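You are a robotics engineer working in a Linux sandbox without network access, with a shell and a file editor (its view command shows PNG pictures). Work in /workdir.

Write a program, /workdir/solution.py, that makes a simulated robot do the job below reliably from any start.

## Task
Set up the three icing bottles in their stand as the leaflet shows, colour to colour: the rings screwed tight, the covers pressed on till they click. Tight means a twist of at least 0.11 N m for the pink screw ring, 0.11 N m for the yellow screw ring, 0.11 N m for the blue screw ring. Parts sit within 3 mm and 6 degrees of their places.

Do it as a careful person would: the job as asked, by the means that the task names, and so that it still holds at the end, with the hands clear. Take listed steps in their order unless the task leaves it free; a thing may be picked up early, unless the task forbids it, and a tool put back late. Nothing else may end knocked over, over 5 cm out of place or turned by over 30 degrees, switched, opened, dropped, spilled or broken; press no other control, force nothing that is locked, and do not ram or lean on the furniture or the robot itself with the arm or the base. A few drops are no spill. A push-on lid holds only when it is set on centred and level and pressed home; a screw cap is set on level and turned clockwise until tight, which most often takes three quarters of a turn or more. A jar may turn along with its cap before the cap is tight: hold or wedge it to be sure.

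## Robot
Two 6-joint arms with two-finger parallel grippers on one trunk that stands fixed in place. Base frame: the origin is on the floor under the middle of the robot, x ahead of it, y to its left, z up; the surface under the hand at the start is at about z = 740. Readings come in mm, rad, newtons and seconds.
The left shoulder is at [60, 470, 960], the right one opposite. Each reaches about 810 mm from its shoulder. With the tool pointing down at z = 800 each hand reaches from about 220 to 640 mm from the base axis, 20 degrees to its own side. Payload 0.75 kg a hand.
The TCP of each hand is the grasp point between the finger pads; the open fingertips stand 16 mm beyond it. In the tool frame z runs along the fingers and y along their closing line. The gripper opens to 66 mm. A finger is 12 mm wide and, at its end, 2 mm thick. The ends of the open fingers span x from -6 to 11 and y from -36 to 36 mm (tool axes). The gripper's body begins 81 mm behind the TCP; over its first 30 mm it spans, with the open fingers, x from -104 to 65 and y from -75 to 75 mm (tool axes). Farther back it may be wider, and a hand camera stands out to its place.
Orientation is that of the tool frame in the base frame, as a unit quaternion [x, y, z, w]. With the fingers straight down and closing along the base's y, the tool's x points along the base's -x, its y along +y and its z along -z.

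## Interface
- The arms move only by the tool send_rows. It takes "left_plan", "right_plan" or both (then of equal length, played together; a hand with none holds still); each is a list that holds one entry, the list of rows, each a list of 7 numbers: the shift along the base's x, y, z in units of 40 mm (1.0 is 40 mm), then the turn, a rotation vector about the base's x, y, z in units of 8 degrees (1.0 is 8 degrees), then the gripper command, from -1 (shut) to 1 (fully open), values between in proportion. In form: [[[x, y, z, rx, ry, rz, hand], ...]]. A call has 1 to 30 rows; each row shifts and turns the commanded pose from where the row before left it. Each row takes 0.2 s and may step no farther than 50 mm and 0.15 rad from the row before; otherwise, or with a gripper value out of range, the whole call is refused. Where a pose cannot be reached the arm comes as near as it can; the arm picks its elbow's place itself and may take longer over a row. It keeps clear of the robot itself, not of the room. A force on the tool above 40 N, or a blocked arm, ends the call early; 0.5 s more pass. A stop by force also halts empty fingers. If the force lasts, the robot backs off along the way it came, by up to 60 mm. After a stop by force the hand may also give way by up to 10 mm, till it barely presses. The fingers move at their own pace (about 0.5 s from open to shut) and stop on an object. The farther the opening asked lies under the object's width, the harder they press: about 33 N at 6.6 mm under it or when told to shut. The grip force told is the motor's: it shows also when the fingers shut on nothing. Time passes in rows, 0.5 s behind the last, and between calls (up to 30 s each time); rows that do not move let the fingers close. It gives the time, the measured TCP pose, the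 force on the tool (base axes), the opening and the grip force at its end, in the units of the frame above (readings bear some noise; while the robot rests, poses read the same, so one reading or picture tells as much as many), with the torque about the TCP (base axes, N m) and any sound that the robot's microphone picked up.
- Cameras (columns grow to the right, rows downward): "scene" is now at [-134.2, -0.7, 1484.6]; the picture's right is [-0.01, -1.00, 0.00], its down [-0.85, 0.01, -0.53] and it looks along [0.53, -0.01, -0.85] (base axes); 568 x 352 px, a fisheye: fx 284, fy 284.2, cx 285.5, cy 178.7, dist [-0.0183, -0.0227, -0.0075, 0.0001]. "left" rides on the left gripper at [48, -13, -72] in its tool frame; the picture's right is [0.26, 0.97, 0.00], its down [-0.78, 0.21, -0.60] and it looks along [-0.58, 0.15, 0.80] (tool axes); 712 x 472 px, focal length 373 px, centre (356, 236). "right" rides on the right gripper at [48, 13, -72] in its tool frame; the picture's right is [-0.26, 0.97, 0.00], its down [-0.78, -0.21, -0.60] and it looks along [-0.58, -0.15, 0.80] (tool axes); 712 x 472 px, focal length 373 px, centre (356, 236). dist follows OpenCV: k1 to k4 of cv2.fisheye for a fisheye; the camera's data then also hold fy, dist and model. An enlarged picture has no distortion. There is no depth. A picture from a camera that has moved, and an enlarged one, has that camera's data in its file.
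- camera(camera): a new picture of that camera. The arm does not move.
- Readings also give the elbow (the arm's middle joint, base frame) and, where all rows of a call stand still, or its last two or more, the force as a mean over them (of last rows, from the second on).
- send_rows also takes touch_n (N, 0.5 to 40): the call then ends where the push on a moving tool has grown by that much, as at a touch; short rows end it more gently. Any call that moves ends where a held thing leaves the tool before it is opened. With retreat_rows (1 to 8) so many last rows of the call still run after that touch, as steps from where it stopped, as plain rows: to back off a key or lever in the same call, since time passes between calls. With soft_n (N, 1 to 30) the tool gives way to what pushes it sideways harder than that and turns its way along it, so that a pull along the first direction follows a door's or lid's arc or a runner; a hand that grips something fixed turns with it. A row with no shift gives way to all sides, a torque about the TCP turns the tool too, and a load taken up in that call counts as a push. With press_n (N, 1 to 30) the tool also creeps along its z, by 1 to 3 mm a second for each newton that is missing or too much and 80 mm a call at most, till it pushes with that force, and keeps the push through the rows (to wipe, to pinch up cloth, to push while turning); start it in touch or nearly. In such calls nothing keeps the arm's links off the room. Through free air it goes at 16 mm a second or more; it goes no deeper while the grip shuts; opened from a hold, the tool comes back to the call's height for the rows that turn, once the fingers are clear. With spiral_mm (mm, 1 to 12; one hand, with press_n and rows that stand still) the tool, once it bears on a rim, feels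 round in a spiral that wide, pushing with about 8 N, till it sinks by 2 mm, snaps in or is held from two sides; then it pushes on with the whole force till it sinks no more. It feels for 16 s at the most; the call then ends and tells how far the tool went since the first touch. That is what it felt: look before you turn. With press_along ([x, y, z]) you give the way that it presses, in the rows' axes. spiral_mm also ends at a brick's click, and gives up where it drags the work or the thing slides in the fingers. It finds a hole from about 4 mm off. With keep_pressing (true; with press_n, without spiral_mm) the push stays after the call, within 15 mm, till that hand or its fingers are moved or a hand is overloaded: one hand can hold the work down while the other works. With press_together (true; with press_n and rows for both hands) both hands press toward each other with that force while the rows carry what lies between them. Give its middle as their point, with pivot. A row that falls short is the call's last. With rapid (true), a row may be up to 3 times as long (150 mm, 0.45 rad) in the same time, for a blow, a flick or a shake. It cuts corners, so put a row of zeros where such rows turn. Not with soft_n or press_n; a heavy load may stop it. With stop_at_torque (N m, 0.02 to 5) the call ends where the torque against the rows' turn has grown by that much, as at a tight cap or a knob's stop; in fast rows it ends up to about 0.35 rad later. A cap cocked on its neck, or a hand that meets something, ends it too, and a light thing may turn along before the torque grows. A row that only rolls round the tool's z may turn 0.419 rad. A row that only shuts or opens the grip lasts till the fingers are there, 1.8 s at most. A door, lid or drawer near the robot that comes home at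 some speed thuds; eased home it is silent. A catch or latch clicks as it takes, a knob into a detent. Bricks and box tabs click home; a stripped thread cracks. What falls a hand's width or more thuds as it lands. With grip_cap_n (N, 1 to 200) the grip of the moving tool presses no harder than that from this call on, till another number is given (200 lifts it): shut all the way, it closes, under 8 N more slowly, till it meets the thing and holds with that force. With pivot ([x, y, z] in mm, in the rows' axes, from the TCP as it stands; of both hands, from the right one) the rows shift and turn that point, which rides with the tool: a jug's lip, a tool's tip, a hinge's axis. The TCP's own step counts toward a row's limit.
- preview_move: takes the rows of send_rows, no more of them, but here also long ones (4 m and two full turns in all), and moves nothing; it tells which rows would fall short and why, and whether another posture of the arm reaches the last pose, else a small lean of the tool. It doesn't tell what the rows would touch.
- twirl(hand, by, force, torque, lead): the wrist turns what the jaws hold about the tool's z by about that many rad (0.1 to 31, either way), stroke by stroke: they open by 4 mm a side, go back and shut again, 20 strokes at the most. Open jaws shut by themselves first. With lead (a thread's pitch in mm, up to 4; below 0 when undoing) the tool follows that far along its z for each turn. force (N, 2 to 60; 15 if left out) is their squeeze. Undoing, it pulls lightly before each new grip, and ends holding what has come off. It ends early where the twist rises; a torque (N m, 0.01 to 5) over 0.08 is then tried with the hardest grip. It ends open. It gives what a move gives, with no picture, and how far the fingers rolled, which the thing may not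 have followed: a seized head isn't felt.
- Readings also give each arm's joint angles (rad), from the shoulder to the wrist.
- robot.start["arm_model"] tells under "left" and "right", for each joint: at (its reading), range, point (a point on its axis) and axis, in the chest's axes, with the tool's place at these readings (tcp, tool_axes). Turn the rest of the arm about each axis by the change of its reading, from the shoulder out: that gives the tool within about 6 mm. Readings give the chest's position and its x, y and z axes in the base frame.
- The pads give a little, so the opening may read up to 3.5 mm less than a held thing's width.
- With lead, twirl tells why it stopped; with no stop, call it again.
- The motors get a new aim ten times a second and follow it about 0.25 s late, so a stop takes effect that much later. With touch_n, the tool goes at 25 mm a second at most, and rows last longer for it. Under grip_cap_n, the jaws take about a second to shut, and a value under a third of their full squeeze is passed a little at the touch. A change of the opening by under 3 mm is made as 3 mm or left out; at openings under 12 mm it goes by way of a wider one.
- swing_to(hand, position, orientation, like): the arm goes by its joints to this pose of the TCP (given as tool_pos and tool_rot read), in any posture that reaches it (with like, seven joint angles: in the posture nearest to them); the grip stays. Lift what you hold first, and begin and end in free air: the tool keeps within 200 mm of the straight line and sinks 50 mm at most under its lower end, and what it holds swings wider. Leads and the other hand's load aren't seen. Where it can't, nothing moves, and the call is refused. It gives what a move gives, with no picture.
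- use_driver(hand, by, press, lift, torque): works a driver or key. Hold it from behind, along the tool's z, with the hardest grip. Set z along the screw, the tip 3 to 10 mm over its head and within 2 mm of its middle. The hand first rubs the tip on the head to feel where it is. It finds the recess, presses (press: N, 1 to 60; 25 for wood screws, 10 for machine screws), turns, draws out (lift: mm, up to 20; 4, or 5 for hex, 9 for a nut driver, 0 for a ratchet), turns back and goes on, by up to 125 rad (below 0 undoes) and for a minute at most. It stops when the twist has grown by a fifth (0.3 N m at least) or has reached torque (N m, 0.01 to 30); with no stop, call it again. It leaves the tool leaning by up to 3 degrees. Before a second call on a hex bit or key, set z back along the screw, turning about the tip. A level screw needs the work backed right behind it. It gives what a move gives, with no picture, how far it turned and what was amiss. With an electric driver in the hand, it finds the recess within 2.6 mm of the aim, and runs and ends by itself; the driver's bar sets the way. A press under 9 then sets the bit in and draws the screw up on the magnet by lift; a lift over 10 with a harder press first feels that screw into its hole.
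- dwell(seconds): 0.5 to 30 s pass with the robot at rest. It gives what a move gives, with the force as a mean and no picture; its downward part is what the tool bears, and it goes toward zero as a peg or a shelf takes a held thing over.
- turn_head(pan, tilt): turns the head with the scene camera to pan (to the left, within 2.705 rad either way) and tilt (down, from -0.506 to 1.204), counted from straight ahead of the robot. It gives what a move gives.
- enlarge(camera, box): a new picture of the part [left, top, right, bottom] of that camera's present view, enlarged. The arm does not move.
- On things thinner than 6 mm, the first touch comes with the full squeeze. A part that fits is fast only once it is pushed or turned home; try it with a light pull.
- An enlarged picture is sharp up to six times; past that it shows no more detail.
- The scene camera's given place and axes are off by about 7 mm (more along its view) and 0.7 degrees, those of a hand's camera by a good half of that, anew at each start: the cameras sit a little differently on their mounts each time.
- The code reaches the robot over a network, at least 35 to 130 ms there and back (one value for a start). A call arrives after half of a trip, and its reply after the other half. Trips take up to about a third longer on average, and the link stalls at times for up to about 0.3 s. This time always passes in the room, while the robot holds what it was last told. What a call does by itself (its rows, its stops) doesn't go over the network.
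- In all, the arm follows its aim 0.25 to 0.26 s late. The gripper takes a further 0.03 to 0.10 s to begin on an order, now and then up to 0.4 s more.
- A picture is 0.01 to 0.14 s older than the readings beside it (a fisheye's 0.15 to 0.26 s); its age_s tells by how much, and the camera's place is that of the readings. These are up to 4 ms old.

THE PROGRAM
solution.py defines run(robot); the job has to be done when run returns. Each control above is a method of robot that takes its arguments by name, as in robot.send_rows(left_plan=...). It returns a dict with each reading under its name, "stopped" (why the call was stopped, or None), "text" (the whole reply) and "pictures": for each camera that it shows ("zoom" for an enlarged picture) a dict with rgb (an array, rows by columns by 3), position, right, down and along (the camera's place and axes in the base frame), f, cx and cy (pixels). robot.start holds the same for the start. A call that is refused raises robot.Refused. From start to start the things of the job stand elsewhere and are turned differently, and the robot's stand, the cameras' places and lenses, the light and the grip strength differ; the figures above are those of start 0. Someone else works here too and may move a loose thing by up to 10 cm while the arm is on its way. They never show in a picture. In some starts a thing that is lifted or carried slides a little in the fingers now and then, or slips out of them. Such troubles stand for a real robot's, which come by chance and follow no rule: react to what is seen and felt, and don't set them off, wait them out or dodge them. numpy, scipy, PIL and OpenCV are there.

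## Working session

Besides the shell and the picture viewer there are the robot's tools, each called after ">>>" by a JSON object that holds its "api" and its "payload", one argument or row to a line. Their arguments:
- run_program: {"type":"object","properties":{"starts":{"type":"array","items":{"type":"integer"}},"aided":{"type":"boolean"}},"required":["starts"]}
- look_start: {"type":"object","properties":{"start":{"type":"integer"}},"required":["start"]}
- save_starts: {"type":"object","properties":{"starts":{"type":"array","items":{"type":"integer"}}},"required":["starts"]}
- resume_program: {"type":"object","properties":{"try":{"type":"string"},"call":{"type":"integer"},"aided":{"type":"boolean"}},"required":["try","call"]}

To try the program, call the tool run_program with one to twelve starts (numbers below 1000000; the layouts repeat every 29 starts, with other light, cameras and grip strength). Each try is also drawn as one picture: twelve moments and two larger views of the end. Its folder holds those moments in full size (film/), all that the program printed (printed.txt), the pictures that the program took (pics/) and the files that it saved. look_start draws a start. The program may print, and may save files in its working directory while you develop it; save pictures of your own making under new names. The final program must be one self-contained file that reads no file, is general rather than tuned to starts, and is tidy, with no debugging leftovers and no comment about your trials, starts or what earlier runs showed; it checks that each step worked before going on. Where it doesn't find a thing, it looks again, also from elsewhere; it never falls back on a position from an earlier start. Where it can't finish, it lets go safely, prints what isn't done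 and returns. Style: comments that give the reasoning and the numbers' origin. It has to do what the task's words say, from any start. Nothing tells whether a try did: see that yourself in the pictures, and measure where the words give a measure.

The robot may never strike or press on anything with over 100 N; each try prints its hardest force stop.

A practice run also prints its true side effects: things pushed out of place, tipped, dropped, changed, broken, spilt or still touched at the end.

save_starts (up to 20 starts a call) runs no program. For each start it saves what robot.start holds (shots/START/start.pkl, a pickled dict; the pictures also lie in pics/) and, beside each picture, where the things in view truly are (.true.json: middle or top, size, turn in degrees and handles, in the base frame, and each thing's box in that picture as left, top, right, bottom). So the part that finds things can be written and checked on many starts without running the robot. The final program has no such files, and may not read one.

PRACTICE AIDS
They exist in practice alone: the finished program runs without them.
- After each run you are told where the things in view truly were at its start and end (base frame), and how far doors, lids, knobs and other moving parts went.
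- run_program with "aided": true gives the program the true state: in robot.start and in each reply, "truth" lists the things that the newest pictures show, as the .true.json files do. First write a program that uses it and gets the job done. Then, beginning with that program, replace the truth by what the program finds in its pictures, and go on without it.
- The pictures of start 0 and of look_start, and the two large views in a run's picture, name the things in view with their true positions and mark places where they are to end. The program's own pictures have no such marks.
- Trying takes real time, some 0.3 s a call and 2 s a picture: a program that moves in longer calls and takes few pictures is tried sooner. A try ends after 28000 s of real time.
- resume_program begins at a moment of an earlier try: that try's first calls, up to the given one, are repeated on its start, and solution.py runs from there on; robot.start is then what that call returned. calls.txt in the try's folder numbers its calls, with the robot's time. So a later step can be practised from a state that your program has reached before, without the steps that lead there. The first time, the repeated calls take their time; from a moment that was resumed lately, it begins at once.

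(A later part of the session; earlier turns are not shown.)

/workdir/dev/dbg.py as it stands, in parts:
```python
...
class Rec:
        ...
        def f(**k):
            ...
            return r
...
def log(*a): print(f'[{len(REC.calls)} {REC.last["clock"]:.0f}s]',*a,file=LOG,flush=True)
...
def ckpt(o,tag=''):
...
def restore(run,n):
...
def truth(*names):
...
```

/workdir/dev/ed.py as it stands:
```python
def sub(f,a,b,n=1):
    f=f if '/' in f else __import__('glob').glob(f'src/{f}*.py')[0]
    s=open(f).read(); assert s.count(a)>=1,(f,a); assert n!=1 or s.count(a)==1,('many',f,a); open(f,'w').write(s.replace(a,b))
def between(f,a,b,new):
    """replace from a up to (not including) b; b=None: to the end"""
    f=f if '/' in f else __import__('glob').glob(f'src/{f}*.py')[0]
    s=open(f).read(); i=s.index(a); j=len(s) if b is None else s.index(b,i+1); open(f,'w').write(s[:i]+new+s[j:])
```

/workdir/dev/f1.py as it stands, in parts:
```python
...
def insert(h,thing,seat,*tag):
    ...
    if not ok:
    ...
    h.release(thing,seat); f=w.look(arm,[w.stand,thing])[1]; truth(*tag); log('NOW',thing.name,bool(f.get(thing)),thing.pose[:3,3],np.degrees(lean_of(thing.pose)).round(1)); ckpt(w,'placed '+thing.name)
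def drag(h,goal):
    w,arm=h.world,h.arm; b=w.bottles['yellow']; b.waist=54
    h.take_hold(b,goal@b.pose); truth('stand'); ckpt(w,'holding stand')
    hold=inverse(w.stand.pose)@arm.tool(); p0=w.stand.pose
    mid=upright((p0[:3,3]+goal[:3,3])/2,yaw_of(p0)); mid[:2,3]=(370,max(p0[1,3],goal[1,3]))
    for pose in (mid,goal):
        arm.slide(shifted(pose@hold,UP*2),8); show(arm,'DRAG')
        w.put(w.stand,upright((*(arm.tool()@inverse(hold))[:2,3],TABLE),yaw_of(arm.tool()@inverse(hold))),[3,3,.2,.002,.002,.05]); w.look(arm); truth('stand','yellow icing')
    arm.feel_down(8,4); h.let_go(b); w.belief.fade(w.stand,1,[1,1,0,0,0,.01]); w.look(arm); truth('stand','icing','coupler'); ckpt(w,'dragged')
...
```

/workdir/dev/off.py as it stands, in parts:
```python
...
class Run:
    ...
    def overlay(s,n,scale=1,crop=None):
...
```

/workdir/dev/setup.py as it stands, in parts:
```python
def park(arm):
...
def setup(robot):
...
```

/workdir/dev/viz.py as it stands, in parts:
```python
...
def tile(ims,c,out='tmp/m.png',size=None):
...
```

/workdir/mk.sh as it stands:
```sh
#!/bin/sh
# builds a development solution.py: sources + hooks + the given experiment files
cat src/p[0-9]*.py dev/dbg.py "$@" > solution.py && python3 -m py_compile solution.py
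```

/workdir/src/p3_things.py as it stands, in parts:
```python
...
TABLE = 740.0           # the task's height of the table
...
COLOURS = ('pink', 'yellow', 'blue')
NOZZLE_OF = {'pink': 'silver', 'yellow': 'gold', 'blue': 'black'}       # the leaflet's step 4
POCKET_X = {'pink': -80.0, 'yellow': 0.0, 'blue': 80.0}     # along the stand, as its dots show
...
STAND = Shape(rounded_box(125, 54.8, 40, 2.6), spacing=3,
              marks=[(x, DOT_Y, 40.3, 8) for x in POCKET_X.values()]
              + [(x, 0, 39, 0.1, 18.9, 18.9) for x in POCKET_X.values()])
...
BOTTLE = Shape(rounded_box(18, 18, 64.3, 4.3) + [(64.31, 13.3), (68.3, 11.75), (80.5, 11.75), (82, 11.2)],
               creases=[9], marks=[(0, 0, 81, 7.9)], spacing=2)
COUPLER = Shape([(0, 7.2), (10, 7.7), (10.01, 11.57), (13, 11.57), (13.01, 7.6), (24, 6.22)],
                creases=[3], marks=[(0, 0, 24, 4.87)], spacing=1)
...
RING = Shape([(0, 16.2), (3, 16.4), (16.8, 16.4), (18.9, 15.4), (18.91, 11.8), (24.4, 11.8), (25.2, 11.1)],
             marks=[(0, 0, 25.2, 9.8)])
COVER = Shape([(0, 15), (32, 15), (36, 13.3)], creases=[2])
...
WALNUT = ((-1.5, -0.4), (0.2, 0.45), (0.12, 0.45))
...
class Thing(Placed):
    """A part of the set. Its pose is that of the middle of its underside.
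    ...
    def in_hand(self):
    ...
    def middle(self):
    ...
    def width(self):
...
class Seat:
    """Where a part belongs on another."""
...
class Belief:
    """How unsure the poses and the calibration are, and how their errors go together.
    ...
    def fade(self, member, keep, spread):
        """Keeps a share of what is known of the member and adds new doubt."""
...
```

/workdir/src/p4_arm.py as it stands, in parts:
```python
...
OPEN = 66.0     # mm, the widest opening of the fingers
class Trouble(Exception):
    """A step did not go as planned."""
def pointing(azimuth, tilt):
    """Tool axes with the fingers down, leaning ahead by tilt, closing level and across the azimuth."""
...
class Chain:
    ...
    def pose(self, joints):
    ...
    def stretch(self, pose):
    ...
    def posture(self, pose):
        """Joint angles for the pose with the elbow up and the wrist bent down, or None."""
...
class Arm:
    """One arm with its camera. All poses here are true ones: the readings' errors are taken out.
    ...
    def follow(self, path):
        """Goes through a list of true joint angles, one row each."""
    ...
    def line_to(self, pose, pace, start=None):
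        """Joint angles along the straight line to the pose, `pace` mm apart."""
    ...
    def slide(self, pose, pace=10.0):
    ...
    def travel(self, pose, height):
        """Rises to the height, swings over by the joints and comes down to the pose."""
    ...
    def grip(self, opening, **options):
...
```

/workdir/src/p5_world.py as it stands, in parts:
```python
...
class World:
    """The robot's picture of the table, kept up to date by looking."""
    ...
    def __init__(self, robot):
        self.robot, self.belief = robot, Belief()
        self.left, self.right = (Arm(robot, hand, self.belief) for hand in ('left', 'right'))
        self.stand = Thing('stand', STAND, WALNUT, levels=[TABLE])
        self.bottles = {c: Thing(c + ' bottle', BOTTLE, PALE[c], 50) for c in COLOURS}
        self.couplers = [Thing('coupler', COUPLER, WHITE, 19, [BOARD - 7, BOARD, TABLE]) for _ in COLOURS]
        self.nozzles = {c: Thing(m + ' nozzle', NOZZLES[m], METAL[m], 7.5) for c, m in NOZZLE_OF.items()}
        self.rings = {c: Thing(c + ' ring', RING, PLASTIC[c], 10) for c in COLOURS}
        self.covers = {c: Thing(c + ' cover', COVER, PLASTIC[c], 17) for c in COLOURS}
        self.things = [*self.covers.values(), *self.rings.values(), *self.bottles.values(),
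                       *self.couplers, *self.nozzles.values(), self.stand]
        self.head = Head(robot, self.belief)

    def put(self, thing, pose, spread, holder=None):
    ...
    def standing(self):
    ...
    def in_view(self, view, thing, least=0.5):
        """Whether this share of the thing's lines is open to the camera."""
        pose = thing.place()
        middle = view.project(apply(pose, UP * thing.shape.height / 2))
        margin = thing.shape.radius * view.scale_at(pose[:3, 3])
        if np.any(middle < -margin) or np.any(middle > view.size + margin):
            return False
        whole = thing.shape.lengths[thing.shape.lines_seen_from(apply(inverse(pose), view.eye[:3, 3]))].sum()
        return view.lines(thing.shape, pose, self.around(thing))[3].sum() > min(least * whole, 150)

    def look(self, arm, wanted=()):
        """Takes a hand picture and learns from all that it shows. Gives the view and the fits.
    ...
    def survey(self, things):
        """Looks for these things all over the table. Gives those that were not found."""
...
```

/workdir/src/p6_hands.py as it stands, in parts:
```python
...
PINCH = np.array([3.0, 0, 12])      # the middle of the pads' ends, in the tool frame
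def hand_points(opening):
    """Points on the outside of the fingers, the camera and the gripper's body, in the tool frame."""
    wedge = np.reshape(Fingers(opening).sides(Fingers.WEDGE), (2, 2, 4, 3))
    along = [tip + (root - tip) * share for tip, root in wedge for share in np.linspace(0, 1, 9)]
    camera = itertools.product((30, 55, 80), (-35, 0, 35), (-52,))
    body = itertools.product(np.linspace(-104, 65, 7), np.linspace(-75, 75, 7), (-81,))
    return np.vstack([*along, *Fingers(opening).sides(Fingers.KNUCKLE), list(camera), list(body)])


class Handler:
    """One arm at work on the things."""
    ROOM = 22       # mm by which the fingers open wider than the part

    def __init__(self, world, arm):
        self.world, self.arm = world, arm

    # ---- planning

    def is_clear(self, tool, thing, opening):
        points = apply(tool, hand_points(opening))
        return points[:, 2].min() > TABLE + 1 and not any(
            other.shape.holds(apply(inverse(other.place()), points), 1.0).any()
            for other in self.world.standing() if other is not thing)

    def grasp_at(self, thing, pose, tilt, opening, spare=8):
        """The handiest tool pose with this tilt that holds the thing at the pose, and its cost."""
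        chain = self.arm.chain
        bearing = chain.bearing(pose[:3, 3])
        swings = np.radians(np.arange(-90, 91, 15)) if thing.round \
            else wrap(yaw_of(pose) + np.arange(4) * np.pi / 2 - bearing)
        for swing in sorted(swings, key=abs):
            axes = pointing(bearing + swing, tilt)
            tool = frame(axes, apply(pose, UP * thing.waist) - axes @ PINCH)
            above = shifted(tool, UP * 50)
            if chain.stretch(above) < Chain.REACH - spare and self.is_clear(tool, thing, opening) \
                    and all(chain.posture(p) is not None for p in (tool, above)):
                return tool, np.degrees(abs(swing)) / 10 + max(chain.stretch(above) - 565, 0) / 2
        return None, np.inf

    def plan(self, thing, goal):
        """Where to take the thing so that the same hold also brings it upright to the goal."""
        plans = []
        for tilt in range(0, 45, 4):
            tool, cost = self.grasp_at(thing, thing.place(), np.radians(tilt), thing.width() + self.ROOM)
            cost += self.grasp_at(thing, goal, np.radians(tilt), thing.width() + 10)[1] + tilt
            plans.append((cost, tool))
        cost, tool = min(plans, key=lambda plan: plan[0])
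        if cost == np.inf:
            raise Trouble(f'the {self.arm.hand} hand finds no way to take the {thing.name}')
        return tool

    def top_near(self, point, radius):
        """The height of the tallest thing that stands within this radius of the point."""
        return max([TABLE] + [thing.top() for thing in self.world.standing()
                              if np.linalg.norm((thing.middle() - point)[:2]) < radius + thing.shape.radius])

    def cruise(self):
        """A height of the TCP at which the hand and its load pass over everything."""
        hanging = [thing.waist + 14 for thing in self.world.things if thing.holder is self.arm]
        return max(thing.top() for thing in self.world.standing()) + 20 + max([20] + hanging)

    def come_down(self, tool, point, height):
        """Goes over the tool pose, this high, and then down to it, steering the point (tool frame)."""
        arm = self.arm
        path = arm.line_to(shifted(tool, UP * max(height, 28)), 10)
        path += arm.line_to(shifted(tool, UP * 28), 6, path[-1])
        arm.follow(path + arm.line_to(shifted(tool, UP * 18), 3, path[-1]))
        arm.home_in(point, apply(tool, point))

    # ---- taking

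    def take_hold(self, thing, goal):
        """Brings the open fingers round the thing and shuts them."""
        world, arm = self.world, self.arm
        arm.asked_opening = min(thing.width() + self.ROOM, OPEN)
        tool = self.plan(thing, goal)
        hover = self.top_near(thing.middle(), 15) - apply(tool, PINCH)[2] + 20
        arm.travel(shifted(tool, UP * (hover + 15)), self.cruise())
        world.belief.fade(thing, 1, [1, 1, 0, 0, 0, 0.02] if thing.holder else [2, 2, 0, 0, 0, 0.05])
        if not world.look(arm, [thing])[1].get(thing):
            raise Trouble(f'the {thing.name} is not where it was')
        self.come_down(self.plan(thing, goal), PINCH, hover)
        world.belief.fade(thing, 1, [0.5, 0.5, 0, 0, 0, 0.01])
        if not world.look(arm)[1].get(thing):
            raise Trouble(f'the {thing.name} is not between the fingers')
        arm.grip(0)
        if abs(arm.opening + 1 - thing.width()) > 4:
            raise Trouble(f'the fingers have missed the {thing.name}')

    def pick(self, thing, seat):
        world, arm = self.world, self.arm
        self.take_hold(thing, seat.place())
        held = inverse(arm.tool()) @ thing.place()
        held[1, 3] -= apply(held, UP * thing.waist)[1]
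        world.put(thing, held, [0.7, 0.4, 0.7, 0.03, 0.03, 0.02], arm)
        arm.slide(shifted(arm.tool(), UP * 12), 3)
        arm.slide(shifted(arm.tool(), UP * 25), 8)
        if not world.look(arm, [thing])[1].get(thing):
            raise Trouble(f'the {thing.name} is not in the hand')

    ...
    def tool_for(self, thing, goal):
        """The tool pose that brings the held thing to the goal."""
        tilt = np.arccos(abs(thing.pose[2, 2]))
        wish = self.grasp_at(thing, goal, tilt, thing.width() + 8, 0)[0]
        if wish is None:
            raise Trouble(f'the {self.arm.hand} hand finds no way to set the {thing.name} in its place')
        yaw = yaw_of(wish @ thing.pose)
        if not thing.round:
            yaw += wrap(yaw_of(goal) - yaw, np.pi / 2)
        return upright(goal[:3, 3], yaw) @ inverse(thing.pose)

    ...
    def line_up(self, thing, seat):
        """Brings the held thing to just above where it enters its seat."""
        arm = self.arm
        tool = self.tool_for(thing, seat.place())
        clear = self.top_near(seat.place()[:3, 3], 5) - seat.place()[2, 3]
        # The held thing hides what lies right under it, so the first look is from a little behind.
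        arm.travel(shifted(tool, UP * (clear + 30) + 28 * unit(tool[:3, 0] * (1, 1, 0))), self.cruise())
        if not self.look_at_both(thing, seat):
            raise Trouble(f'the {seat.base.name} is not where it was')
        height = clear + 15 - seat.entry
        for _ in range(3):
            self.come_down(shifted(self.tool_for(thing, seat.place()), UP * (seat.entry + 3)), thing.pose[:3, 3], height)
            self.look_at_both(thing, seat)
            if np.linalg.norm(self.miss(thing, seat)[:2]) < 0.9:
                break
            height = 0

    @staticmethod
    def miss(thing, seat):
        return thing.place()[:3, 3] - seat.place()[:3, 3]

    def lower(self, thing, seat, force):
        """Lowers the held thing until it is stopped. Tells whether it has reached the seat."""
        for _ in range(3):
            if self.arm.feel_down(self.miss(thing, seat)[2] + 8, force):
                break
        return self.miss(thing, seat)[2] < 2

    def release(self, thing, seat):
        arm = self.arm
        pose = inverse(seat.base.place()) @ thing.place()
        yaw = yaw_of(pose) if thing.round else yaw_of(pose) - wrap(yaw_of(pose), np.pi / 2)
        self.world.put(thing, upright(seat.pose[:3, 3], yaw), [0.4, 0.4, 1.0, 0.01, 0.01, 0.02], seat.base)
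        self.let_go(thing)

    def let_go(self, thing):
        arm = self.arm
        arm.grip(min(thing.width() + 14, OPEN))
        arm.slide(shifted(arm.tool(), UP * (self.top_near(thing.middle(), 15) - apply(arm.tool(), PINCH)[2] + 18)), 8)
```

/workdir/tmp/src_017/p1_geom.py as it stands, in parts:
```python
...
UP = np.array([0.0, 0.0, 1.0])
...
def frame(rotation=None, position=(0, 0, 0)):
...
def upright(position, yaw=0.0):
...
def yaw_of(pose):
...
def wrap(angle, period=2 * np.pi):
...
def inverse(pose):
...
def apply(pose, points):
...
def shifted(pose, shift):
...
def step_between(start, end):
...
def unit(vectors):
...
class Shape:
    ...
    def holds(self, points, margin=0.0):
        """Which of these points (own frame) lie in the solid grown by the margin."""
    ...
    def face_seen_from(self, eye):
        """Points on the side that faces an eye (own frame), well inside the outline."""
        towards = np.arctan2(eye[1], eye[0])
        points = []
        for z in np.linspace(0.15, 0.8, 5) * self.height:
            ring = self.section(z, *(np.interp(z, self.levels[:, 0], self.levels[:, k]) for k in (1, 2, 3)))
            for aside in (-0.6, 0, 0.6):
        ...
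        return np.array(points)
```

View /workdir/tmp/m.png

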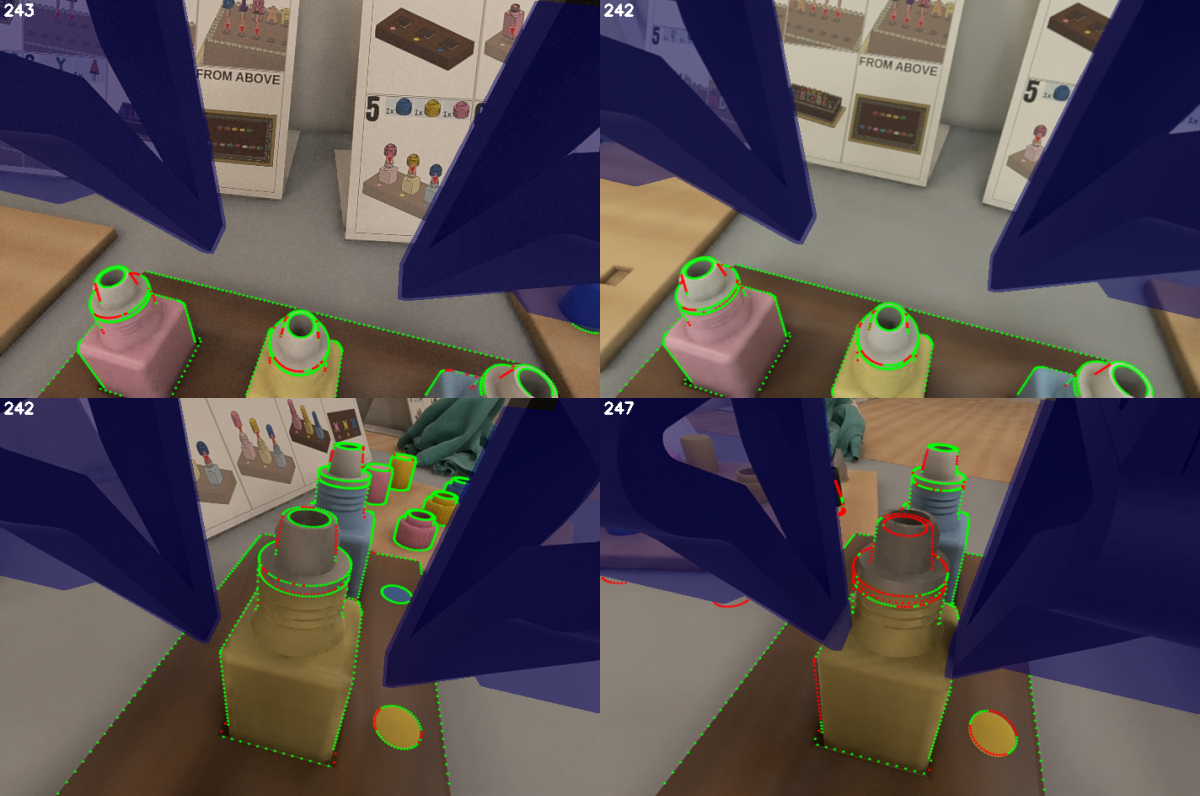

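```bash
cd /workdir && cat > tmp/e.py <<'E'
exec(open('dev/ed.py').read())
sub('p3',"(13.01, 7.6), (24, 6.22)","(13.01, 7.6), (19, 7.5), (24, 6.22)")
between('p6','class Handler','    def top_near','''class Handler:
    """One arm at work on the things."""
    ROOM = 20       # mm by which the fingers open wider than the part

    def __init__(self, world, arm):
        self.world, self.arm = world, arm

    # ---- planning

    def is_clear(self, tool, thing, opening):
        points = apply(tool, hand_points(opening))
        return points[:, 2].min() > TABLE + 1 and not any(
            other.shape.holds(apply(inverse(other.place()), points), 2.0).any()
            for other in self.world.standing() if other is not thing)

    def effort(self, tool):
        """How awkward a tool pose is. Near full stretch the arm follows its aim badly."""
        chain = self.arm.chain
        above = shifted(tool, UP * 50)
        if chain.posture(tool) is None or chain.posture(above) is None:
            return np.inf
        swing = wrap(np.arctan2(-tool[0, 1], tool[1, 1]) - chain.bearing(tool[:3, 3]))
        return np.degrees(abs(swing)) / 10 + max(chain.stretch(above) - 555, 0) / 2

    def grasps(self, thing, pose, tilt):
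        """The tool poses with this tilt that hold the thing at the pose."""
        bearing = self.arm.chain.bearing(pose[:3, 3])
        swings = np.radians(np.arange(-90, 91, 15)) if thing.round \\
            else wrap(yaw_of(pose) + np.arange(4) * np.pi / 2 - bearing)
        turns = [pointing(bearing + swing, tilt) for swing in sorted(swings, key=abs) if abs(swing) < 2]
        return [frame(axes, apply(pose, UP * thing.waist) - axes @ PINCH) for axes in turns]

    def handiest(self, thing, pose, tilt, room):
        """The effort and the pose of the first of these grasps that is within reach and clear."""
        for tool in self.grasps(thing, pose, tilt):
            if self.effort(tool) < np.inf and self.is_clear(tool, thing, thing.width() + room):
                return self.effort(tool), tool
        return np.inf, None

    def plan(self, thing, goal, room, rigid=False):
        """Where to take the thing so that the same hold also brings it upright to the goal.

        The thing may arrive turned about its axis, unless the move is to be rigid.
        """
        place, plans = thing.place(), [(np.inf, None)]
        for tilt in np.radians(np.arange(0, 45, 4)):
            if rigid:
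                options = [(self.effort(tool) + self.effort(goal @ inverse(place) @ tool), tool)
                           for tool in self.grasps(thing, place, tilt)
                           if self.is_clear(tool, thing, thing.width() + room)]
            else:
                effort, tool = self.handiest(thing, place, tilt, room)
                options = [(effort + self.handiest(thing, goal, tilt, 14)[0], tool)]
            plans += [(effort + np.degrees(tilt), tool) for effort, tool in options]
        effort, tool = min(plans, key=lambda plan: plan[0])
        if effort == np.inf:
            raise Trouble(f'the {self.arm.hand} hand finds no way to take the {thing.name}')
        return tool

''')
between('p6','    def take_hold','    def pick','''    def take_hold(self, thing, plan, room):
        """Brings the open fingers round the thing and shuts them. `plan` gives the tool pose."""
        world, arm = self.world, self.arm
        arm.asked_opening = min(thing.width() + room, OPEN)
        tool = plan()
        hover = self.top_near(thing.middle(), 15) - apply(tool, PINCH)[2] + 20
        arm.travel(self.behind(tool, hover + 15), self.cruise())
        world.belief.fade(thing, 1, [1, 1, 0, 0, 0, 0.02] if thing.holder else [2, 2, 0, 0, 0, 0.05])
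        if not world.look(arm, [world.stand, thing])[1].get(thing):
            raise Trouble(f'the {thing.name} is not where it was')
        self.come_down(plan(), PINCH, hover)
        world.belief.fade(thing, 1, [0.5, 0.5, 0, 0, 0, 0.01])
        if not world.look(arm, [thing])[1].get(thing):
            raise Trouble(f'the {thing.name} is not between the fingers')
        arm.grip(0)
        if abs(arm.opening + 1 - thing.width()) > 4:
            raise Trouble(f'the fingers have missed the {thing.name}')

''')
sub('p6',"self.take_hold(thing, seat.place())","self.take_hold(thing, lambda: self.plan(thing, seat.place(), self.ROOM), self.ROOM)")
sub('p6',"""    def come_down(""","""    @staticmethod
    def behind(tool, height):
        \"\"\"A pose above the tool pose and a little behind it, from where the camera sees what lies under it.\"\"\"
        return shifted(tool, UP * height + 28 * unit(tool[:3, 0] * (1, 1, 0)))

    def come_down(""")
sub('p6',"""        # The held thing hides what lies right under it, so the first look is from a little behind.
        arm.travel(shifted(tool, UP * (clear + 30) + 28 * unit(tool[:3, 0] * (1, 1, 0))), self.cruise())""","""        arm.travel(self.behind(tool, clear + 30), self.cruise())""")
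sub('p6',"self.grasp_at(thing, goal, tilt, thing.width() + 8, 0)[0]","self.handiest(thing, goal, tilt, 8)[1]")
open('src/p6_hands.py','a').write('''
    # ---- sliding the stand

    def slide_stand(self, waypoints):
        """Slides the stand through these poses, by the bottle in its middle."""
        world, arm, stand = self.world, self.arm, self.world.stand
        bottle = world.bottles['yellow']
        self.take_hold(bottle, lambda: self.plan(bottle, waypoints[-1] @ bottle.pose, 12, rigid=True), 12)
        for goal in waypoints + waypoints[-1:]:
            hold = inverse(stand.pose) @ arm.tool()
            if np.all(np.abs(step_between(stand.pose, goal)) < (8, 8, 8, 0.06, 0.06, 0.06)):
                continue
            arm.slide(goal @ hold, 8)
            moved = arm.tool() @ inverse(hold)
            world.put(stand, upright((*moved[:2, 3], TABLE), yaw_of(moved)), [3, 3, 0.2, 0.002, 0.002, 0.05])
            world.belief.fade(bottle, 1, [0.3, 0.3, 3, 0.02, 0.02, 0.02])
            if not world.look(arm, [stand])[1].get(stand):
                raise Trouble('the stand has not come along')
        arm.grip(bottle.width() + 3)
        world.put(bottle, self.seated(bottle, Seat(stand, (0, 0, 14), 0)), self.SEATED, stand)
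        world.belief.fade(stand, 1, [1, 1, 0, 0, 0, 0.01])
        self.let_go(bottle, 12)
''')
between('p6','    def release','    # ---- sliding','''    @staticmethod
    def seated(thing, seat):
        """The pose that the thing takes in the seat, in the frame of the seat's base."""
        yaw = yaw_of(inverse(seat.base.place()) @ thing.place())
        return upright(seat.pose[:3, 3], yaw if thing.round else yaw - wrap(yaw, np.pi / 2))

    def release(self, thing, seat):
        self.world.put(thing, self.seated(thing, seat), self.SEATED, seat.base)
        self.let_go(thing, 14)

    def let_go(self, thing, room):
        arm = self.arm
        arm.grip(min(thing.width() + room, OPEN))
        height = self.top_near(thing.middle(), 15) - apply(arm.tool(), PINCH)[2] + 15
        path = arm.line_to(shifted(arm.tool(), UP * height), 6)
        arm.follow(path + arm.line_to(self.behind(arm.tool(), height + 10), 10, path[-1]))

''')
sub('p6',"""wider than the part
""","""wider than the part
    SEATED = [0.4, 0.4, 1.0, 0.01, 0.01, 0.02]      # the play of a part in its seat
""")
sub('p5',"PALE[c], 50)","PALE[c], 54)")
between('dev/f1.py','def drag',None,'''def drag(h,*goals):
    w=h.world; h.slide_stand([upright((x,y,TABLE),np.radians(a)) for x,y,a in goals]); f=w.look(h.arm,[w.stand])[1]; truth('stand','yellow icing'); log('DRAG',bool(f.get(w.stand)),w.stand.pose[:3,3],np.degrees(yaw_of(w.stand.pose))); ckpt(w,'dragged')
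def pick(h,t,seat):
    try: h.pick(t,seat)
    except Trouble as e:
        log('TROUBLE',e)
        if t.in_hand(): raise
        h.arm.asked_opening=66; park(h.arm); w=h.world; log('missing',[m.name for m in w.survey([x for x in w.things if x.holder is None and x is not w.stand])]); h.pick(t,seat)
def left_part(w):
    h=Handler(w,w.left)
    for c in ('yellow','blue','pink'):
        b=w.bottles[c]; seat=Seat(w.stand,(POCKET_X[c],0,14),26)
        pick(h,b,seat); truth(c+' icing'); insert(h,b,seat,c+' icing','stand')
        if c=='yellow': drag(h,(370,100,-90))
    for c,t in zip(COLOURS,w.couplers):
        seat=Seat(w.bottles[c],(0,0,72),10)
        pick(h,t,seat); truth('coupler'); insert(h,t,seat,c+' icing','coupler')
    drag(h,(315,-45,-90)); park(w.left); ckpt(w,'left done')
def nozzles(w):
    h=Handler(w,w.right)
    for c in COLOURS:
        t=w.nozzles[c]; seat=Seat(w.bottles[c],(0,0,85),11)
        pick(h,t,seat); truth(NOZZLE_OF[c]); insert(h,t,seat,c+' icing',NOZZLE_OF[c])
def main(robot):
    w=setup(robot); ckpt(w,'setup'); left_part(w); nozzles(w)
    print('done',len(REC.calls))
''')
E
python3 tmp/e.py; ./mk.sh dev/setup.py dev/f1.py
cat > tmp/a.py <<'E'
exec(open('dev/off.py').read())
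import json
R=Run('019_start0')
class Rb: start=R.start
w=World.__new__(World); w.belief=Belief(); w.left=Arm(Rb,'left',w.belief); w.right=Arm(Rb,'right',w.belief)
w.stand=Thing('stand',STAND,WALNUT); w.bottles={c:Thing(c,BOTTLE,None,54) for c in COLOURS}; w.things=[w.stand]
h=Handler(w,w.left)
def show(tag,goal):
    b=w.bottles['yellow']; t0=time.time()
    try:
        t=h.plan(b,goal@b.pose,12,True); t2=goal@inverse(w.stand.pose)@t
        print(tag,'tilt %.0f'%np.degrees(np.arccos(-t[2,2])),'az %.0f'%np.degrees(np.arctan2(-t[0,1],t[1,1])),'stretch %.0f %.0f'%tuple(w.left.chain.stretch(shifted(x,UP*50)) for x in(t,t2)),'%.1fs'%(time.time()-t0))
    except Trouble as e: print(tag,e)
U=lambda x,y,a: upright((x,y,TABLE),np.radians(a))
def add(n,sh,base,z,x=0):
    t=Thing(n,sh,None) if isinstance(n,str) else n; t.pose=upright((x,0,z)); t.holder=base; w.things.append(t)
add(w.bottles['yellow'],0,w.stand,14)
homes=[(525,107,-98),(520,110,-66),(548,88,-64),(548,166,-112),(501,119,-88)]
for p in homes: w.stand.pose=U(*p); show(f'first {p}',U(370,100,-90))
for c in('pink','blue'): add(w.bottles[c],0,w.stand,14,POCKET_X[c])
for c in COLOURS: add('c',COUPLER,w.bottles[c],72)
w.stand.pose=U(370,100,-90); show('second',U(315,-45,-90))
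for c in COLOURS: add('r',RING,w.bottles[c],69); add('v',COVER,w.bottles[c],88)
w.stand.pose=U(315,-45,-90)
for p in homes: show(f'back {p}',U(p[0]-20,p[1],p[2]))
E
python3 tmp/a.py
```

```text
first (525, 107, -98) tilt 16 az -8 stretch 552 460 0.1s
first (520, 110, -66) tilt 12 az -66 stretch 558 464 0.1s
first (548, 88, -64) tilt 24 az -64 stretch 554 432 0.1s
first (548, 166, -112) tilt 8 az -22 stretch 559 478 0.1s
first (501, 119, -88) tilt 8 az 2 stretch 554 478 0.1s
second tilt 8 az -90 stretch 475 561 0.1s
back (525, 107, -98) tilt 12 az -0 stretch 567 550 0.1s
back (520, 110, -66) tilt 16 az -0 stretch 562 555 0.1s
back (548, 88, -64) tilt 20 az -0 stretch 556 587 0.1s
back (548, 166, -112) tilt 8 az -0 stretch 574 543 0.1s
back (501, 119, -88) tilt 4 az -0 stretch 580 550 0.1s
```

```bash
cd /workdir && cat > tmp/e.py <<'E'
exec(open('dev/ed.py').read())
sub('p6',"itertools.product((30, 55, 80), (-35, 0, 35), (-52,))","itertools.product(range(30, 81, 10), range(-40, 41, 10), (-46,))")
sub('p6',"np.linspace(-104, 65, 7), np.linspace(-75, 75, 7), (-81,)","np.linspace(-104, 65, 13), np.linspace(-75, 75, 11), (-76,)")
E
python3 tmp/e.py; python3 tmp/a.py;  ./mk.sh dev/setup.py dev/f1.py
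```

```text
first (525, 107, -98) tilt 16 az -8 stretch 552 460 0.1s
first (520, 110, -66) tilt 12 az -66 stretch 558 464 0.1s
first (548, 88, -64) tilt 24 az -64 stretch 554 432 0.1s
first (548, 166, -112) tilt 8 az -22 stretch 559 478 0.1s
first (501, 119, -88) tilt 8 az 2 stretch 554 478 0.1s
second tilt 8 az -90 stretch 475 561 0.1s
back (525, 107, -98) tilt 12 az -0 stretch 567 550 0.1s
back (520, 110, -66) tilt 16 az -0 stretch 562 555 0.1s
back (548, 88, -64) tilt 20 az -0 stretch 556 587 0.1s
back (548, 166, -112) tilt 8 az -0 stretch 574 543 0.1s
back (501, 119, -88) tilt 4 az -0 stretch 580 550 0.1s
```

>>> {"api": "run_program", "payload": {
  "starts": [0,3,4,6],
  "aided": true
}}

```text
start 0: the program ran to its end; ended at 425 s after 245 calls; force stops 0; side effects: ib coupler2 is still touched; ib coupler2 does not stay where it was left; picture: runs/020_start0/film.png
truly, at the start (base frame, mm): bottle stand middle [525.0, 107.0, 760.0], turned -98.0 degrees; pink icing bottle middle [605.0, 407.0, 795.0], turned -96.0 degrees; white coupler middle [497.0, 488.0, 759.0], turned -96.0 degrees; silver nozzle middle [473.0, -243.0, 771.0], turned -90.0 degrees; yellow icing bottle middle [598.0, 338.0, 795.0], turned -96.0 degrees; white coupler middle [490.0, 419.0, 759.0], turned -96.0 degrees; gold nozzle middle [473.0, -103.0, 771.0], turned -90.0 degrees; blue icing bottle middle [611.0, 477.0, 795.0], turned -96.0 degrees; white coupler middle [483.0, 349.0, 759.0], turned -96.0 degrees; black nozzle middle [473.0, -173.0, 771.0], turned -90.0 degrees; pink screw ring middle [548.0, -103.0, 767.0], turned 90.0 degrees; pink nozzle cover middle [623.0, -173.0, 772.0], turned 90.0 degrees; yellow screw ring middle [548.0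, -173.0, 767.0], turned 90.0 degrees; yellow nozzle cover middle [623.0, -243.0, 772.0], turned 90.0 degrees; blue screw ring middle [548.0, -243.0, 767.0], turned 90.0 degrees; blue nozzle cover middle [623.0, -103.0, 772.0], turned 90.0 degrees
truly, at the end (base frame, mm): bottle stand middle [371.0, 101.0, 760.0], turned -89.0 degrees; pink icing bottle middle [370.0, 181.0, 795.0], turned -89.0 degrees; silver nozzle middle [473.0, -243.0, 771.0], turned -90.0 degrees; yellow icing bottle middle [370.0, 102.0, 795.0], turned -89.0 degrees; white coupler middle [370.0, 102.0, 838.0], turned -135.0 degrees; gold nozzle middle [473.0, -103.0, 771.0], turned -90.0 degrees; blue icing bottle middle [371.0, 21.0, 795.0], turned -179.0 degrees; white coupler middle [359.0, 47.0, 874.0], turned -134.0 degrees; pink screw ring middle [548.0, -103.0, 767.0], turned 90.0 degrees; pink nozzle cover middle [623.0, -173.0, 772.0], turned 90.0 degrees; yellow screw ring middle [548.0, -173.0, 767.0], turned 90.0 degrees; yellow nozzle cover middle [623.0, -243.0, 772.0], turned 90.0 degrees; blue screw ring middle [548.0, -243.0, 767.0], turned 90.0 degrees; blue nozzle cover middle [623.0, -103.0, 772.0], turned 90.0 degrees; nozzle board middle [548.0, -173.0, 747.0], turned -90.0 degrees; teal t-shirt middle [629.0, -505.0, 775.0], its own corners (two of the hem, then the upper outer ends) [[710.0, -510.0, 742.0], [634.0, -528.0, 741.0], [613.0, -407.0, 741.0], [690.0, -578.0, 743.0]], the middle of its top edge [537.0, -453.0, 742.0], 17% lying open
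EXC Trouble('the blue bottle is not where it was')

start 3: the program ran to its end; ended at 354 s after 201 calls; force stops 0; side effects: ib coupler1 is still touched; picture: runs/020_start3/film.png
truly, at the start (base frame, mm): bottle stand middle [520.0, 110.0, 760.0], turned -66.0 degrees; pink icing bottle middle [610.0, 408.0, 795.0], turned -97.0 degrees; silver nozzle middle [473.0, -243.0, 771.0], turned -90.0 degrees; yellow icing bottle middle [601.0, 339.0, 795.0], turned -97.0 degrees; gold nozzle middle [473.0, -103.0, 771.0], turned -90.0 degrees; blue icing bottle middle [619.0, 478.0, 795.0], turned -97.0 degrees; black nozzle middle [473.0, -173.0, 771.0], turned -90.0 degrees; pink screw ring middle [548.0, -103.0, 767.0], turned 90.0 degrees; pink nozzle cover middle [623.0, -173.0, 772.0], turned 90.0 degrees; yellow screw ring middle [548.0, -173.0, 767.0], turned 90.0 degrees; yellow nozzle cover middle [623.0, -243.0, 772.0], turned 90.0 degrees; blue screw ring middle [548.0, -243.0, 767.0], turned 90.0 degrees; blue nozzle cover middle [623.0, -103.0, 772.0], turned 90.0 degrees; nozzle board middle [548.0, -173.0, 747.0], turned -90.0 degrees
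truly, at the end (base frame, mm): bottle stand middle [376.0, 106.0, 760.0], turned -90.0 degrees; pink icing bottle middle [376.0, 187.0, 795.0], turned -90.0 degrees; white coupler middle [376.0, 187.0, 838.0], turned -147.0 degrees; silver nozzle middle [473.0, -243.0, 771.0], turned -90.0 degrees; yellow icing bottle middle [376.0, 106.0, 795.0], turned -180.0 degrees; white coupler middle [363.0, 129.0, 878.0], turned -140.0 degrees; blue icing bottle middle [376.0, 27.0, 795.0], turned -180.0 degrees; black nozzle middle [473.0, -173.0, 771.0], turned -90.0 degrees; pink screw ring middle [548.0, -103.0, 767.0], turned 90.0 degrees; pink nozzle cover middle [623.0, -173.0, 772.0], turned 90.0 degrees; yellow screw ring middle [548.0, -173.0, 767.0], turned 90.0 degrees; yellow nozzle cover middle [623.0, -243.0, 772.0], turned 90.0 degrees; blue screw ring middle [548.0, -243.0, 767.0], turned 90.0 degrees; blue nozzle cover middle [623.0, -103.0, 772.0], turned 90.0 degrees; teal t-shirt middle [629.0, -505.0, 775.0], its own corners (two of the hem, then the upper outer ends) [[710.0, -509.0, 742.0], [634.0, -528.0, 741.0], [613.0, -406.0, 741.0], [690.0, -578.0, 743.0]], the middle of its top edge [537.0, -452.0, 742.0], 17% lying open; bottle board middle [557.0, 415.0, 747.0], turned -98.0 degrees
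EXC Trouble('the yellow bottle is not where it was')

start 4: the program ran to its end; ended at 429 s after 249 calls; force stops 0; side effects: ib coupler2 is still touched; picture: runs/020_start4/film.png
truly, at the start (base frame, mm): bottle stand middle [537.0, 135.0, 760.0], turned -68.0 degrees; pink icing bottle middle [639.0, 416.0, 795.0], turned -88.0 degrees; silver nozzle middle [473.0, -243.0, 771.0], turned -90.0 degrees; yellow icing bottle middle [642.0, 346.0, 795.0], turned -88.0 degrees; gold nozzle middle [473.0, -103.0, 771.0], turned -90.0 degrees; blue icing bottle middle [636.0, 486.0, 795.0], turned -88.0 degrees; black nozzle middle [473.0, -173.0, 771.0], turned -90.0 degrees; pink screw ring middle [548.0, -103.0, 767.0], turned 90.0 degrees; pink nozzle cover middle [623.0, -173.0, 772.0], turned 90.0 degrees; yellow screw ring middle [548.0, -173.0, 767.0], turned 90.0 degrees; yellow nozzle cover middle [623.0, -243.0, 772.0], turned 90.0 degrees; blue screw ring middle [548.0, -243.0, 767.0], turned 90.0 degrees; blue nozzle cover middle [623.0, -103.0, 772.0], turned 90.0 degrees; nozzle board middle [548.0, -173.0, 747.0], turned -90.0 degrees; teal t-shirt middle [629.0, -505.0, 775.0], its own corners (two of the hem, then the upper outer ends) [[710.0, -510.0, 742.0], [634.0, -528.0, 741.0], [613.0, -407.0, 741.0], [690.0, -578.0, 743.0]], the middle of its top edge [537.0, -453.0, 742.0], 17% lying open
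truly, at the end (base frame, mm): bottle stand middle [367.0, 100.0, 760.0], turned -90.0 degrees; pink icing bottle middle [367.0, 180.0, 795.0], turned -90.0 degrees; silver nozzle middle [473.0, -243.0, 771.0], turned -90.0 degrees; yellow icing bottle middle [366.0, 100.0, 795.0], turned 180.0 degrees; white coupler middle [366.0, 100.0, 838.0], turned -128.0 degrees; gold nozzle middle [473.0, -103.0, 771.0], turned -90.0 degrees; blue icing bottle middle [366.0, 20.0, 795.0], turned -180.0 degrees; white coupler middle [356.0, 46.0, 876.0], turned -130.0 degrees; black nozzle middle [473.0, -173.0, 771.0], turned -90.0 degrees; pink screw ring middle [548.0, -103.0, 767.0], turned 90.0 degrees; pink nozzle cover middle [623.0, -173.0, 772.0], turned 90.0 degrees; yellow screw ring middle [548.0, -173.0, 767.0], turned 90.0 degrees; yellow nozzle cover middle [623.0, -243.0, 772.0], turned 90.0 degrees; blue screw ring middle [548.0, -243.0, 767.0], turned 90.0 degrees; blue nozzle cover middle [623.0, -103.0, 772.0], turned 90.0 degrees; nozzle board middle [548.0, -173.0, 747.0], turned -90.0 degrees
EXC Trouble('the blue bottle is not where it was')

start 6: the program ran to its end; ended at 327 s after 194 calls; force stops 0; side effects: ib coupler1 is still touched; picture: runs/020_start6/film.png
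truly, at the start (base frame, mm): bottle stand middle [530.0, 140.0, 760.0], turned -83.0 degrees; pink icing bottle middle [635.0, 415.0, 795.0], turned -94.0 degrees; silver nozzle middle [473.0, -243.0, 771.0], turned -90.0 degrees; yellow icing bottle middle [630.0, 345.0, 795.0], turned -94.0 degrees; gold nozzle middle [473.0, -103.0, 771.0], turned -90.0 degrees; blue icing bottle middle [640.0, 485.0, 795.0], turned -94.0 degrees; black nozzle middle [473.0, -173.0, 771.0], turned -90.0 degrees; pink screw ring middle [548.0, -103.0, 767.0], turned 90.0 degrees; pink nozzle cover middle [623.0, -173.0, 772.0], turned 90.0 degrees; yellow screw ring middle [548.0, -173.0, 767.0], turned 90.0 degrees; yellow nozzle cover middle [623.0, -243.0, 772.0], turned 90.0 degrees; blue screw ring middle [548.0, -243.0, 767.0], turned 90.0 degrees; blue nozzle cover middle [623.0, -103.0, 772.0], turned 90.0 degrees; nozzle board middle [548.0, -173.0, 747.0], turned -90.0 degrees; teal t-shirt middle [629.0, -505.0, 775.0], its own corners (two of the hem, then the upper outer ends) [[710.0, -510.0, 742.0], [634.0, -528.0, 741.0], [613.0, -407.0, 741.0], [690.0, -578.0, 743.0]], the middle of its top edge [537.0, -453.0, 742.0], 17% lying open
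truly, at the end (base frame, mm): bottle stand middle [361.0, 108.0, 760.0], turned -89.0 degrees; pink icing bottle middle [360.0, 187.0, 795.0], turned -89.0 degrees; white coupler middle [360.0, 187.0, 838.0], turned -139.0 degrees; silver nozzle middle [473.0, -243.0, 771.0], turned -90.0 degrees; yellow icing bottle middle [362.0, 108.0, 795.0], turned -89.0 degrees; white coupler middle [346.0, 132.0, 878.0], turned -138.0 degrees; blue icing bottle middle [362.0, 28.0, 795.0], turned -179.0 degrees; pink screw ring middle [548.0, -103.0, 767.0], turned 90.0 degrees; pink nozzle cover middle [623.0, -173.0, 772.0], turned 90.0 degrees; yellow screw ring middle [548.0, -173.0, 767.0], turned 90.0 degrees; yellow nozzle cover middle [623.0, -243.0, 772.0], turned 90.0 degrees; blue screw ring middle [548.0, -243.0, 767.0], turned 90.0 degrees; blue nozzle cover middle [623.0, -103.0, 772.0], turned 90.0 degrees; teal t-shirt middle [629.0, -505.0, 775.0], its own corners (two of the hem, then the upper outer ends) [[710.0, -510.0, 742.0], [634.0, -528.0, 741.0], [613.0, -407.0, 741.0], [690.0, -578.0, 743.0]], the middle of its top edge [537.0, -453.0, 742.0], 17% lying open; nozzle board middle [548.0, -173.0, 747.0], turned -90.0 degrees; bottle board middle [580.0, 420.0, 747.0], turned -95.0 degrees
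EXC Trouble('the yellow bottle is not where it was')
```

```bash
cd /workdir; for s in 0 3 4 6; do echo == $s; grep -E "^\[.*(LOWER|NOW.*False|DRAG|TROUBLE|missing|MISS.*nozzle|NOW.*nozzle)" runs/020_start$s/log.txt | cut -c1-130; done
```

```text
== 0
[24 26s] missing [] 7.600815822
[90 165s] LOWER yellow bottle True [-0.26 -1.05  0.45]
[111 198s] DRAG True [370.23 101.98 740.02] -89.37386721619544
[143 252s] LOWER blue bottle False [ 0.9  -0.49 25.11]
[172 300s] LOWER pink bottle False [-0.25  0.21 22.88]
[200 348s] LOWER coupler True [ 0.24 -1.41  0.16]
[226 393s] LOWER coupler True [-0.55  1.32  0.05]
== 3
[24 26s] missing [] 7.46863894
[72 139s] LOWER yellow bottle False [-1.1   1.15 20.59]
[95 173s] DRAG True [370.16 101.35 739.94] -90.397798599828
[121 219s] LOWER blue bottle False [-0.54  1.19 21.48]
[157 279s] LOWER pink bottle True [-0.81  0.27  0.86]
[181 321s] LOWER coupler False [ 1.76 -0.5   9.25]
== 4
[24 26s] missing [] 7.648003807
[85 157s] LOWER yellow bottle False [-0.04  0.35 24.72]
[107 192s] DRAG True [371.32 100.14 740.  ] -90.10140530748754
[131 234s] LOWER blue bottle False [-0.02  0.63 21.94]
[171 296s] LOWER pink bottle False [-0.39  0.81 22.05]
[205 351s] LOWER coupler True [ 1.11 -0.43 -0.99]
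[231 397s] LOWER coupler True [-0.76  0.43  1.06]
== 6
[24 24s] missing [] 7.628245885999999
[73 135s] LOWER yellow bottle False [ 1.51 -2.63 24.44]
[95 166s] DRAG True [372.09 100.16 739.95] -90.02237908896176
[120 208s] LOWER blue bottle False [-0.1   0.89 21.35]
[150 254s] LOWER pink bottle False [ 0.4 -0.5 22.9]
[177 298s] LOWER coupler True [ 1.98 -0.85  0.06]
```

```bash
cd /workdir && for s in 0 6; do tail -32 runs/020_start$s/log.txt | grep -E "sight" | cut -c1-130; done; cat > tmp/a.py <<'E'
exec(open('dev/off.py').read())
ims=[]
for s in (0,3,4,6):
    r=Run(f'020_start{s}')
    ims.append(r.overlay(r.views[-1]['call'])[150:])
tile(ims,2,size=600)
E
python3 tmp/a.py
```

```text
[245 425s]    sight coupler HELD sup 0.80 len 107 chi 0.0 miss [ 0.11 -0.04 -0.08] [ 0.09 -0.12 -0.07] -> [ 2.99 -0.01 29.78]
[245 425s]    sight pink cover  sup 0.83 len 207 chi 0.1 miss [ 0.8  -0.8  -0.98] [ 0.01  0.05 -2.81] -> [ 623.14 -173.59  753.89]
[245 425s]    sight yellow cover  sup 0.89 len 207 chi 0.1 miss [ 1.09 -1.18 -0.83] [ 0.07 -0.02  1.96] -> [ 623.17 -243.53  753.9
[245 425s]    sight pink ring  sup 0.91 len 159 chi 0.4 miss [-0.42 -0.1   0.36] [-0.01  0.17  0.38] -> [ 548.3 -103.5  754.1]
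[245 425s]    sight yellow ring  sup 0.93 len 221 chi 0.0 miss [-0.15  0.11  0.17] [0.14 0.09 0.64] -> [ 548.42 -173.66  754.11]
[245 425s]    sight blue ring  sup 0.96 len 143 chi 0.2 miss [-0.22 -0.01  0.3 ] [0.1  0.03 0.51] -> [ 548.45 -243.75  754.18]
[245 425s]    sight coupler  sup 0.78 len 130 chi 0.3 miss [-0.29  0.2   0.49] [ 0.56 -0.04  0.08] -> [-0.06  0.29 71.6 ]
[245 425s]    sight gold nozzle  sup 0.90 len 132 chi 0.9 miss [ 0.13  0.28 -0.39] [-0.15  0.08  4.79] -> [ 473.01 -103.41  753.82
[245 425s]    sight stand  NONE
[245 425s]    sight stand  NONE
[245 425s]    sight stand  NONE
[245 425s]    sight stand  NONE
[192 321s]    sight coupler  sup 0.79 len 173 chi 0.8 miss [-0.04  0.37 -0.35] [ 0.04  0.08 -0.26] -> [528.63 344.69 746.96]
[194 327s]    sight coupler HELD sup 0.72 len 110 chi 0.1 miss [0.05 0.07 0.17] [ 0.18 -0.15 -0.01] -> [ 2.49  0.24 31.74]
[194 327s]    sight pink cover  sup 0.89 len 76 chi 0.2 miss [ 0.22 -0.53  0.49] [-0.07 -0.09 -0.09] -> [ 629.68 -184.19  753.99]
[194 327s]    sight blue cover  sup 0.82 len 207 chi 1.1 miss [ 0.64 -0.16 -1.25] [0.11 0.15 3.81] -> [ 630.59 -114.35  753.79]
[194 327s]    sight pink ring  sup 0.91 len 101 chi 0.4 miss [0.23 0.13 0.2 ] [ 0.12 -0.06  6.69] -> [ 555.85 -113.58  754.14]
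[194 327s]    sight coupler  sup 0.76 len 176 chi 0.3 miss [-0.09 -0.4  -0.39] [ 0.04  0.03 -0.08] -> [-0.01 -0.15 71.87]
[194 327s]    sight stand  NONE
[194 327s]    sight stand  NONE
[194 327s]    sight stand  NONE
[194 327s]    sight stand  NONE
```

View /workdir/tmp/m.png

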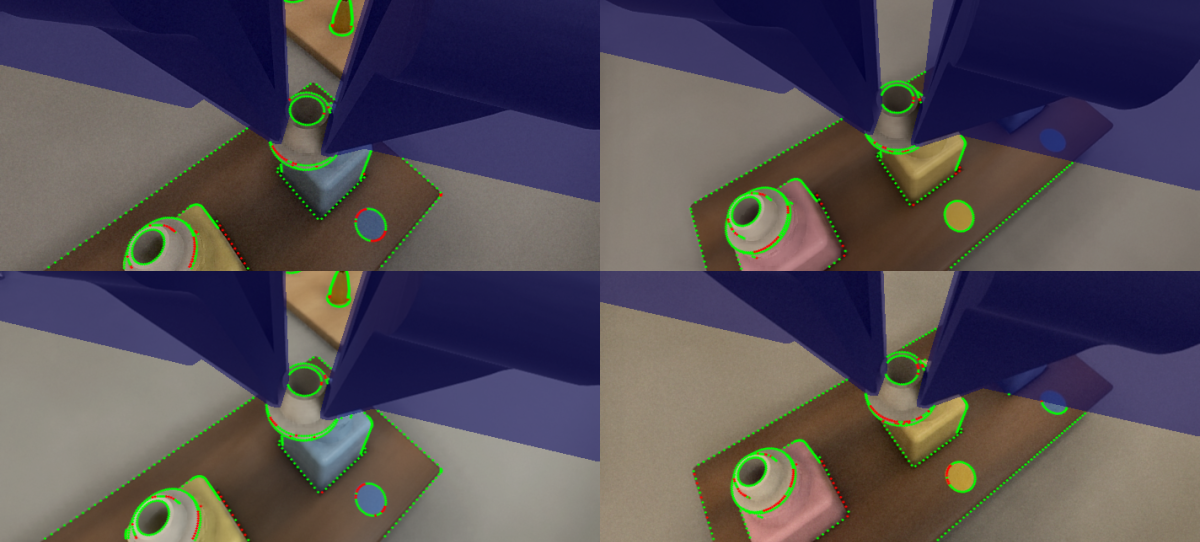

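```bash
cd /workdir && cat > tmp/e.py <<'E'
exec(open('dev/ed.py').read())
sub('p1','''well inside the outline."""
''','''well inside the outline."""
        if self.height < self.radius / 2:       # a flat thing shows its top
            rim = self.points[(self.points[:, 2] > self.height - 0.01) & ~self.marked]
            return rim[::1 + len(rim) // 40] * (0.88, 0.88, 1)
''')
sub('p6',"arm.travel(self.behind(tool, clear + 30), self.cruise())","arm.travel(shifted(tool, UP * (clear + 32)), self.cruise())")
sub('p5',"min(least * whole, 150)","min(least * whole, 70)")
E
python3 tmp/e.py; grep CHECKP runs/020_start0/log.txt | tail -3;  grep CHECKP runs/020_start4/log.txt | tail -2
cat > dev/g1.py <<'E'
def main(robot):
    w=restore('020_start0',229); h=Handler(w,w.left)
    t=w.couplers[2]; seat=Seat(w.bottles['blue'],(0,0,72),10)
    pick(h,t,seat); insert(h,t,seat,'blue icing','coupler')
    drag(h,(315,-45,-90)); park(w.left); ckpt(w,'left done'); nozzles(w)
E
./mk.sh dev/setup.py dev/f1.py dev/g1.py
```

```text
[203 351s] CHECKPOINT 203 placed coupler
[225 388s] CHECKPOINT 225 above coupler
[229 397s] CHECKPOINT 229 placed coupler
[230 393s] CHECKPOINT 230 above coupler
[234 401s] CHECKPOINT 234 placed coupler
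```

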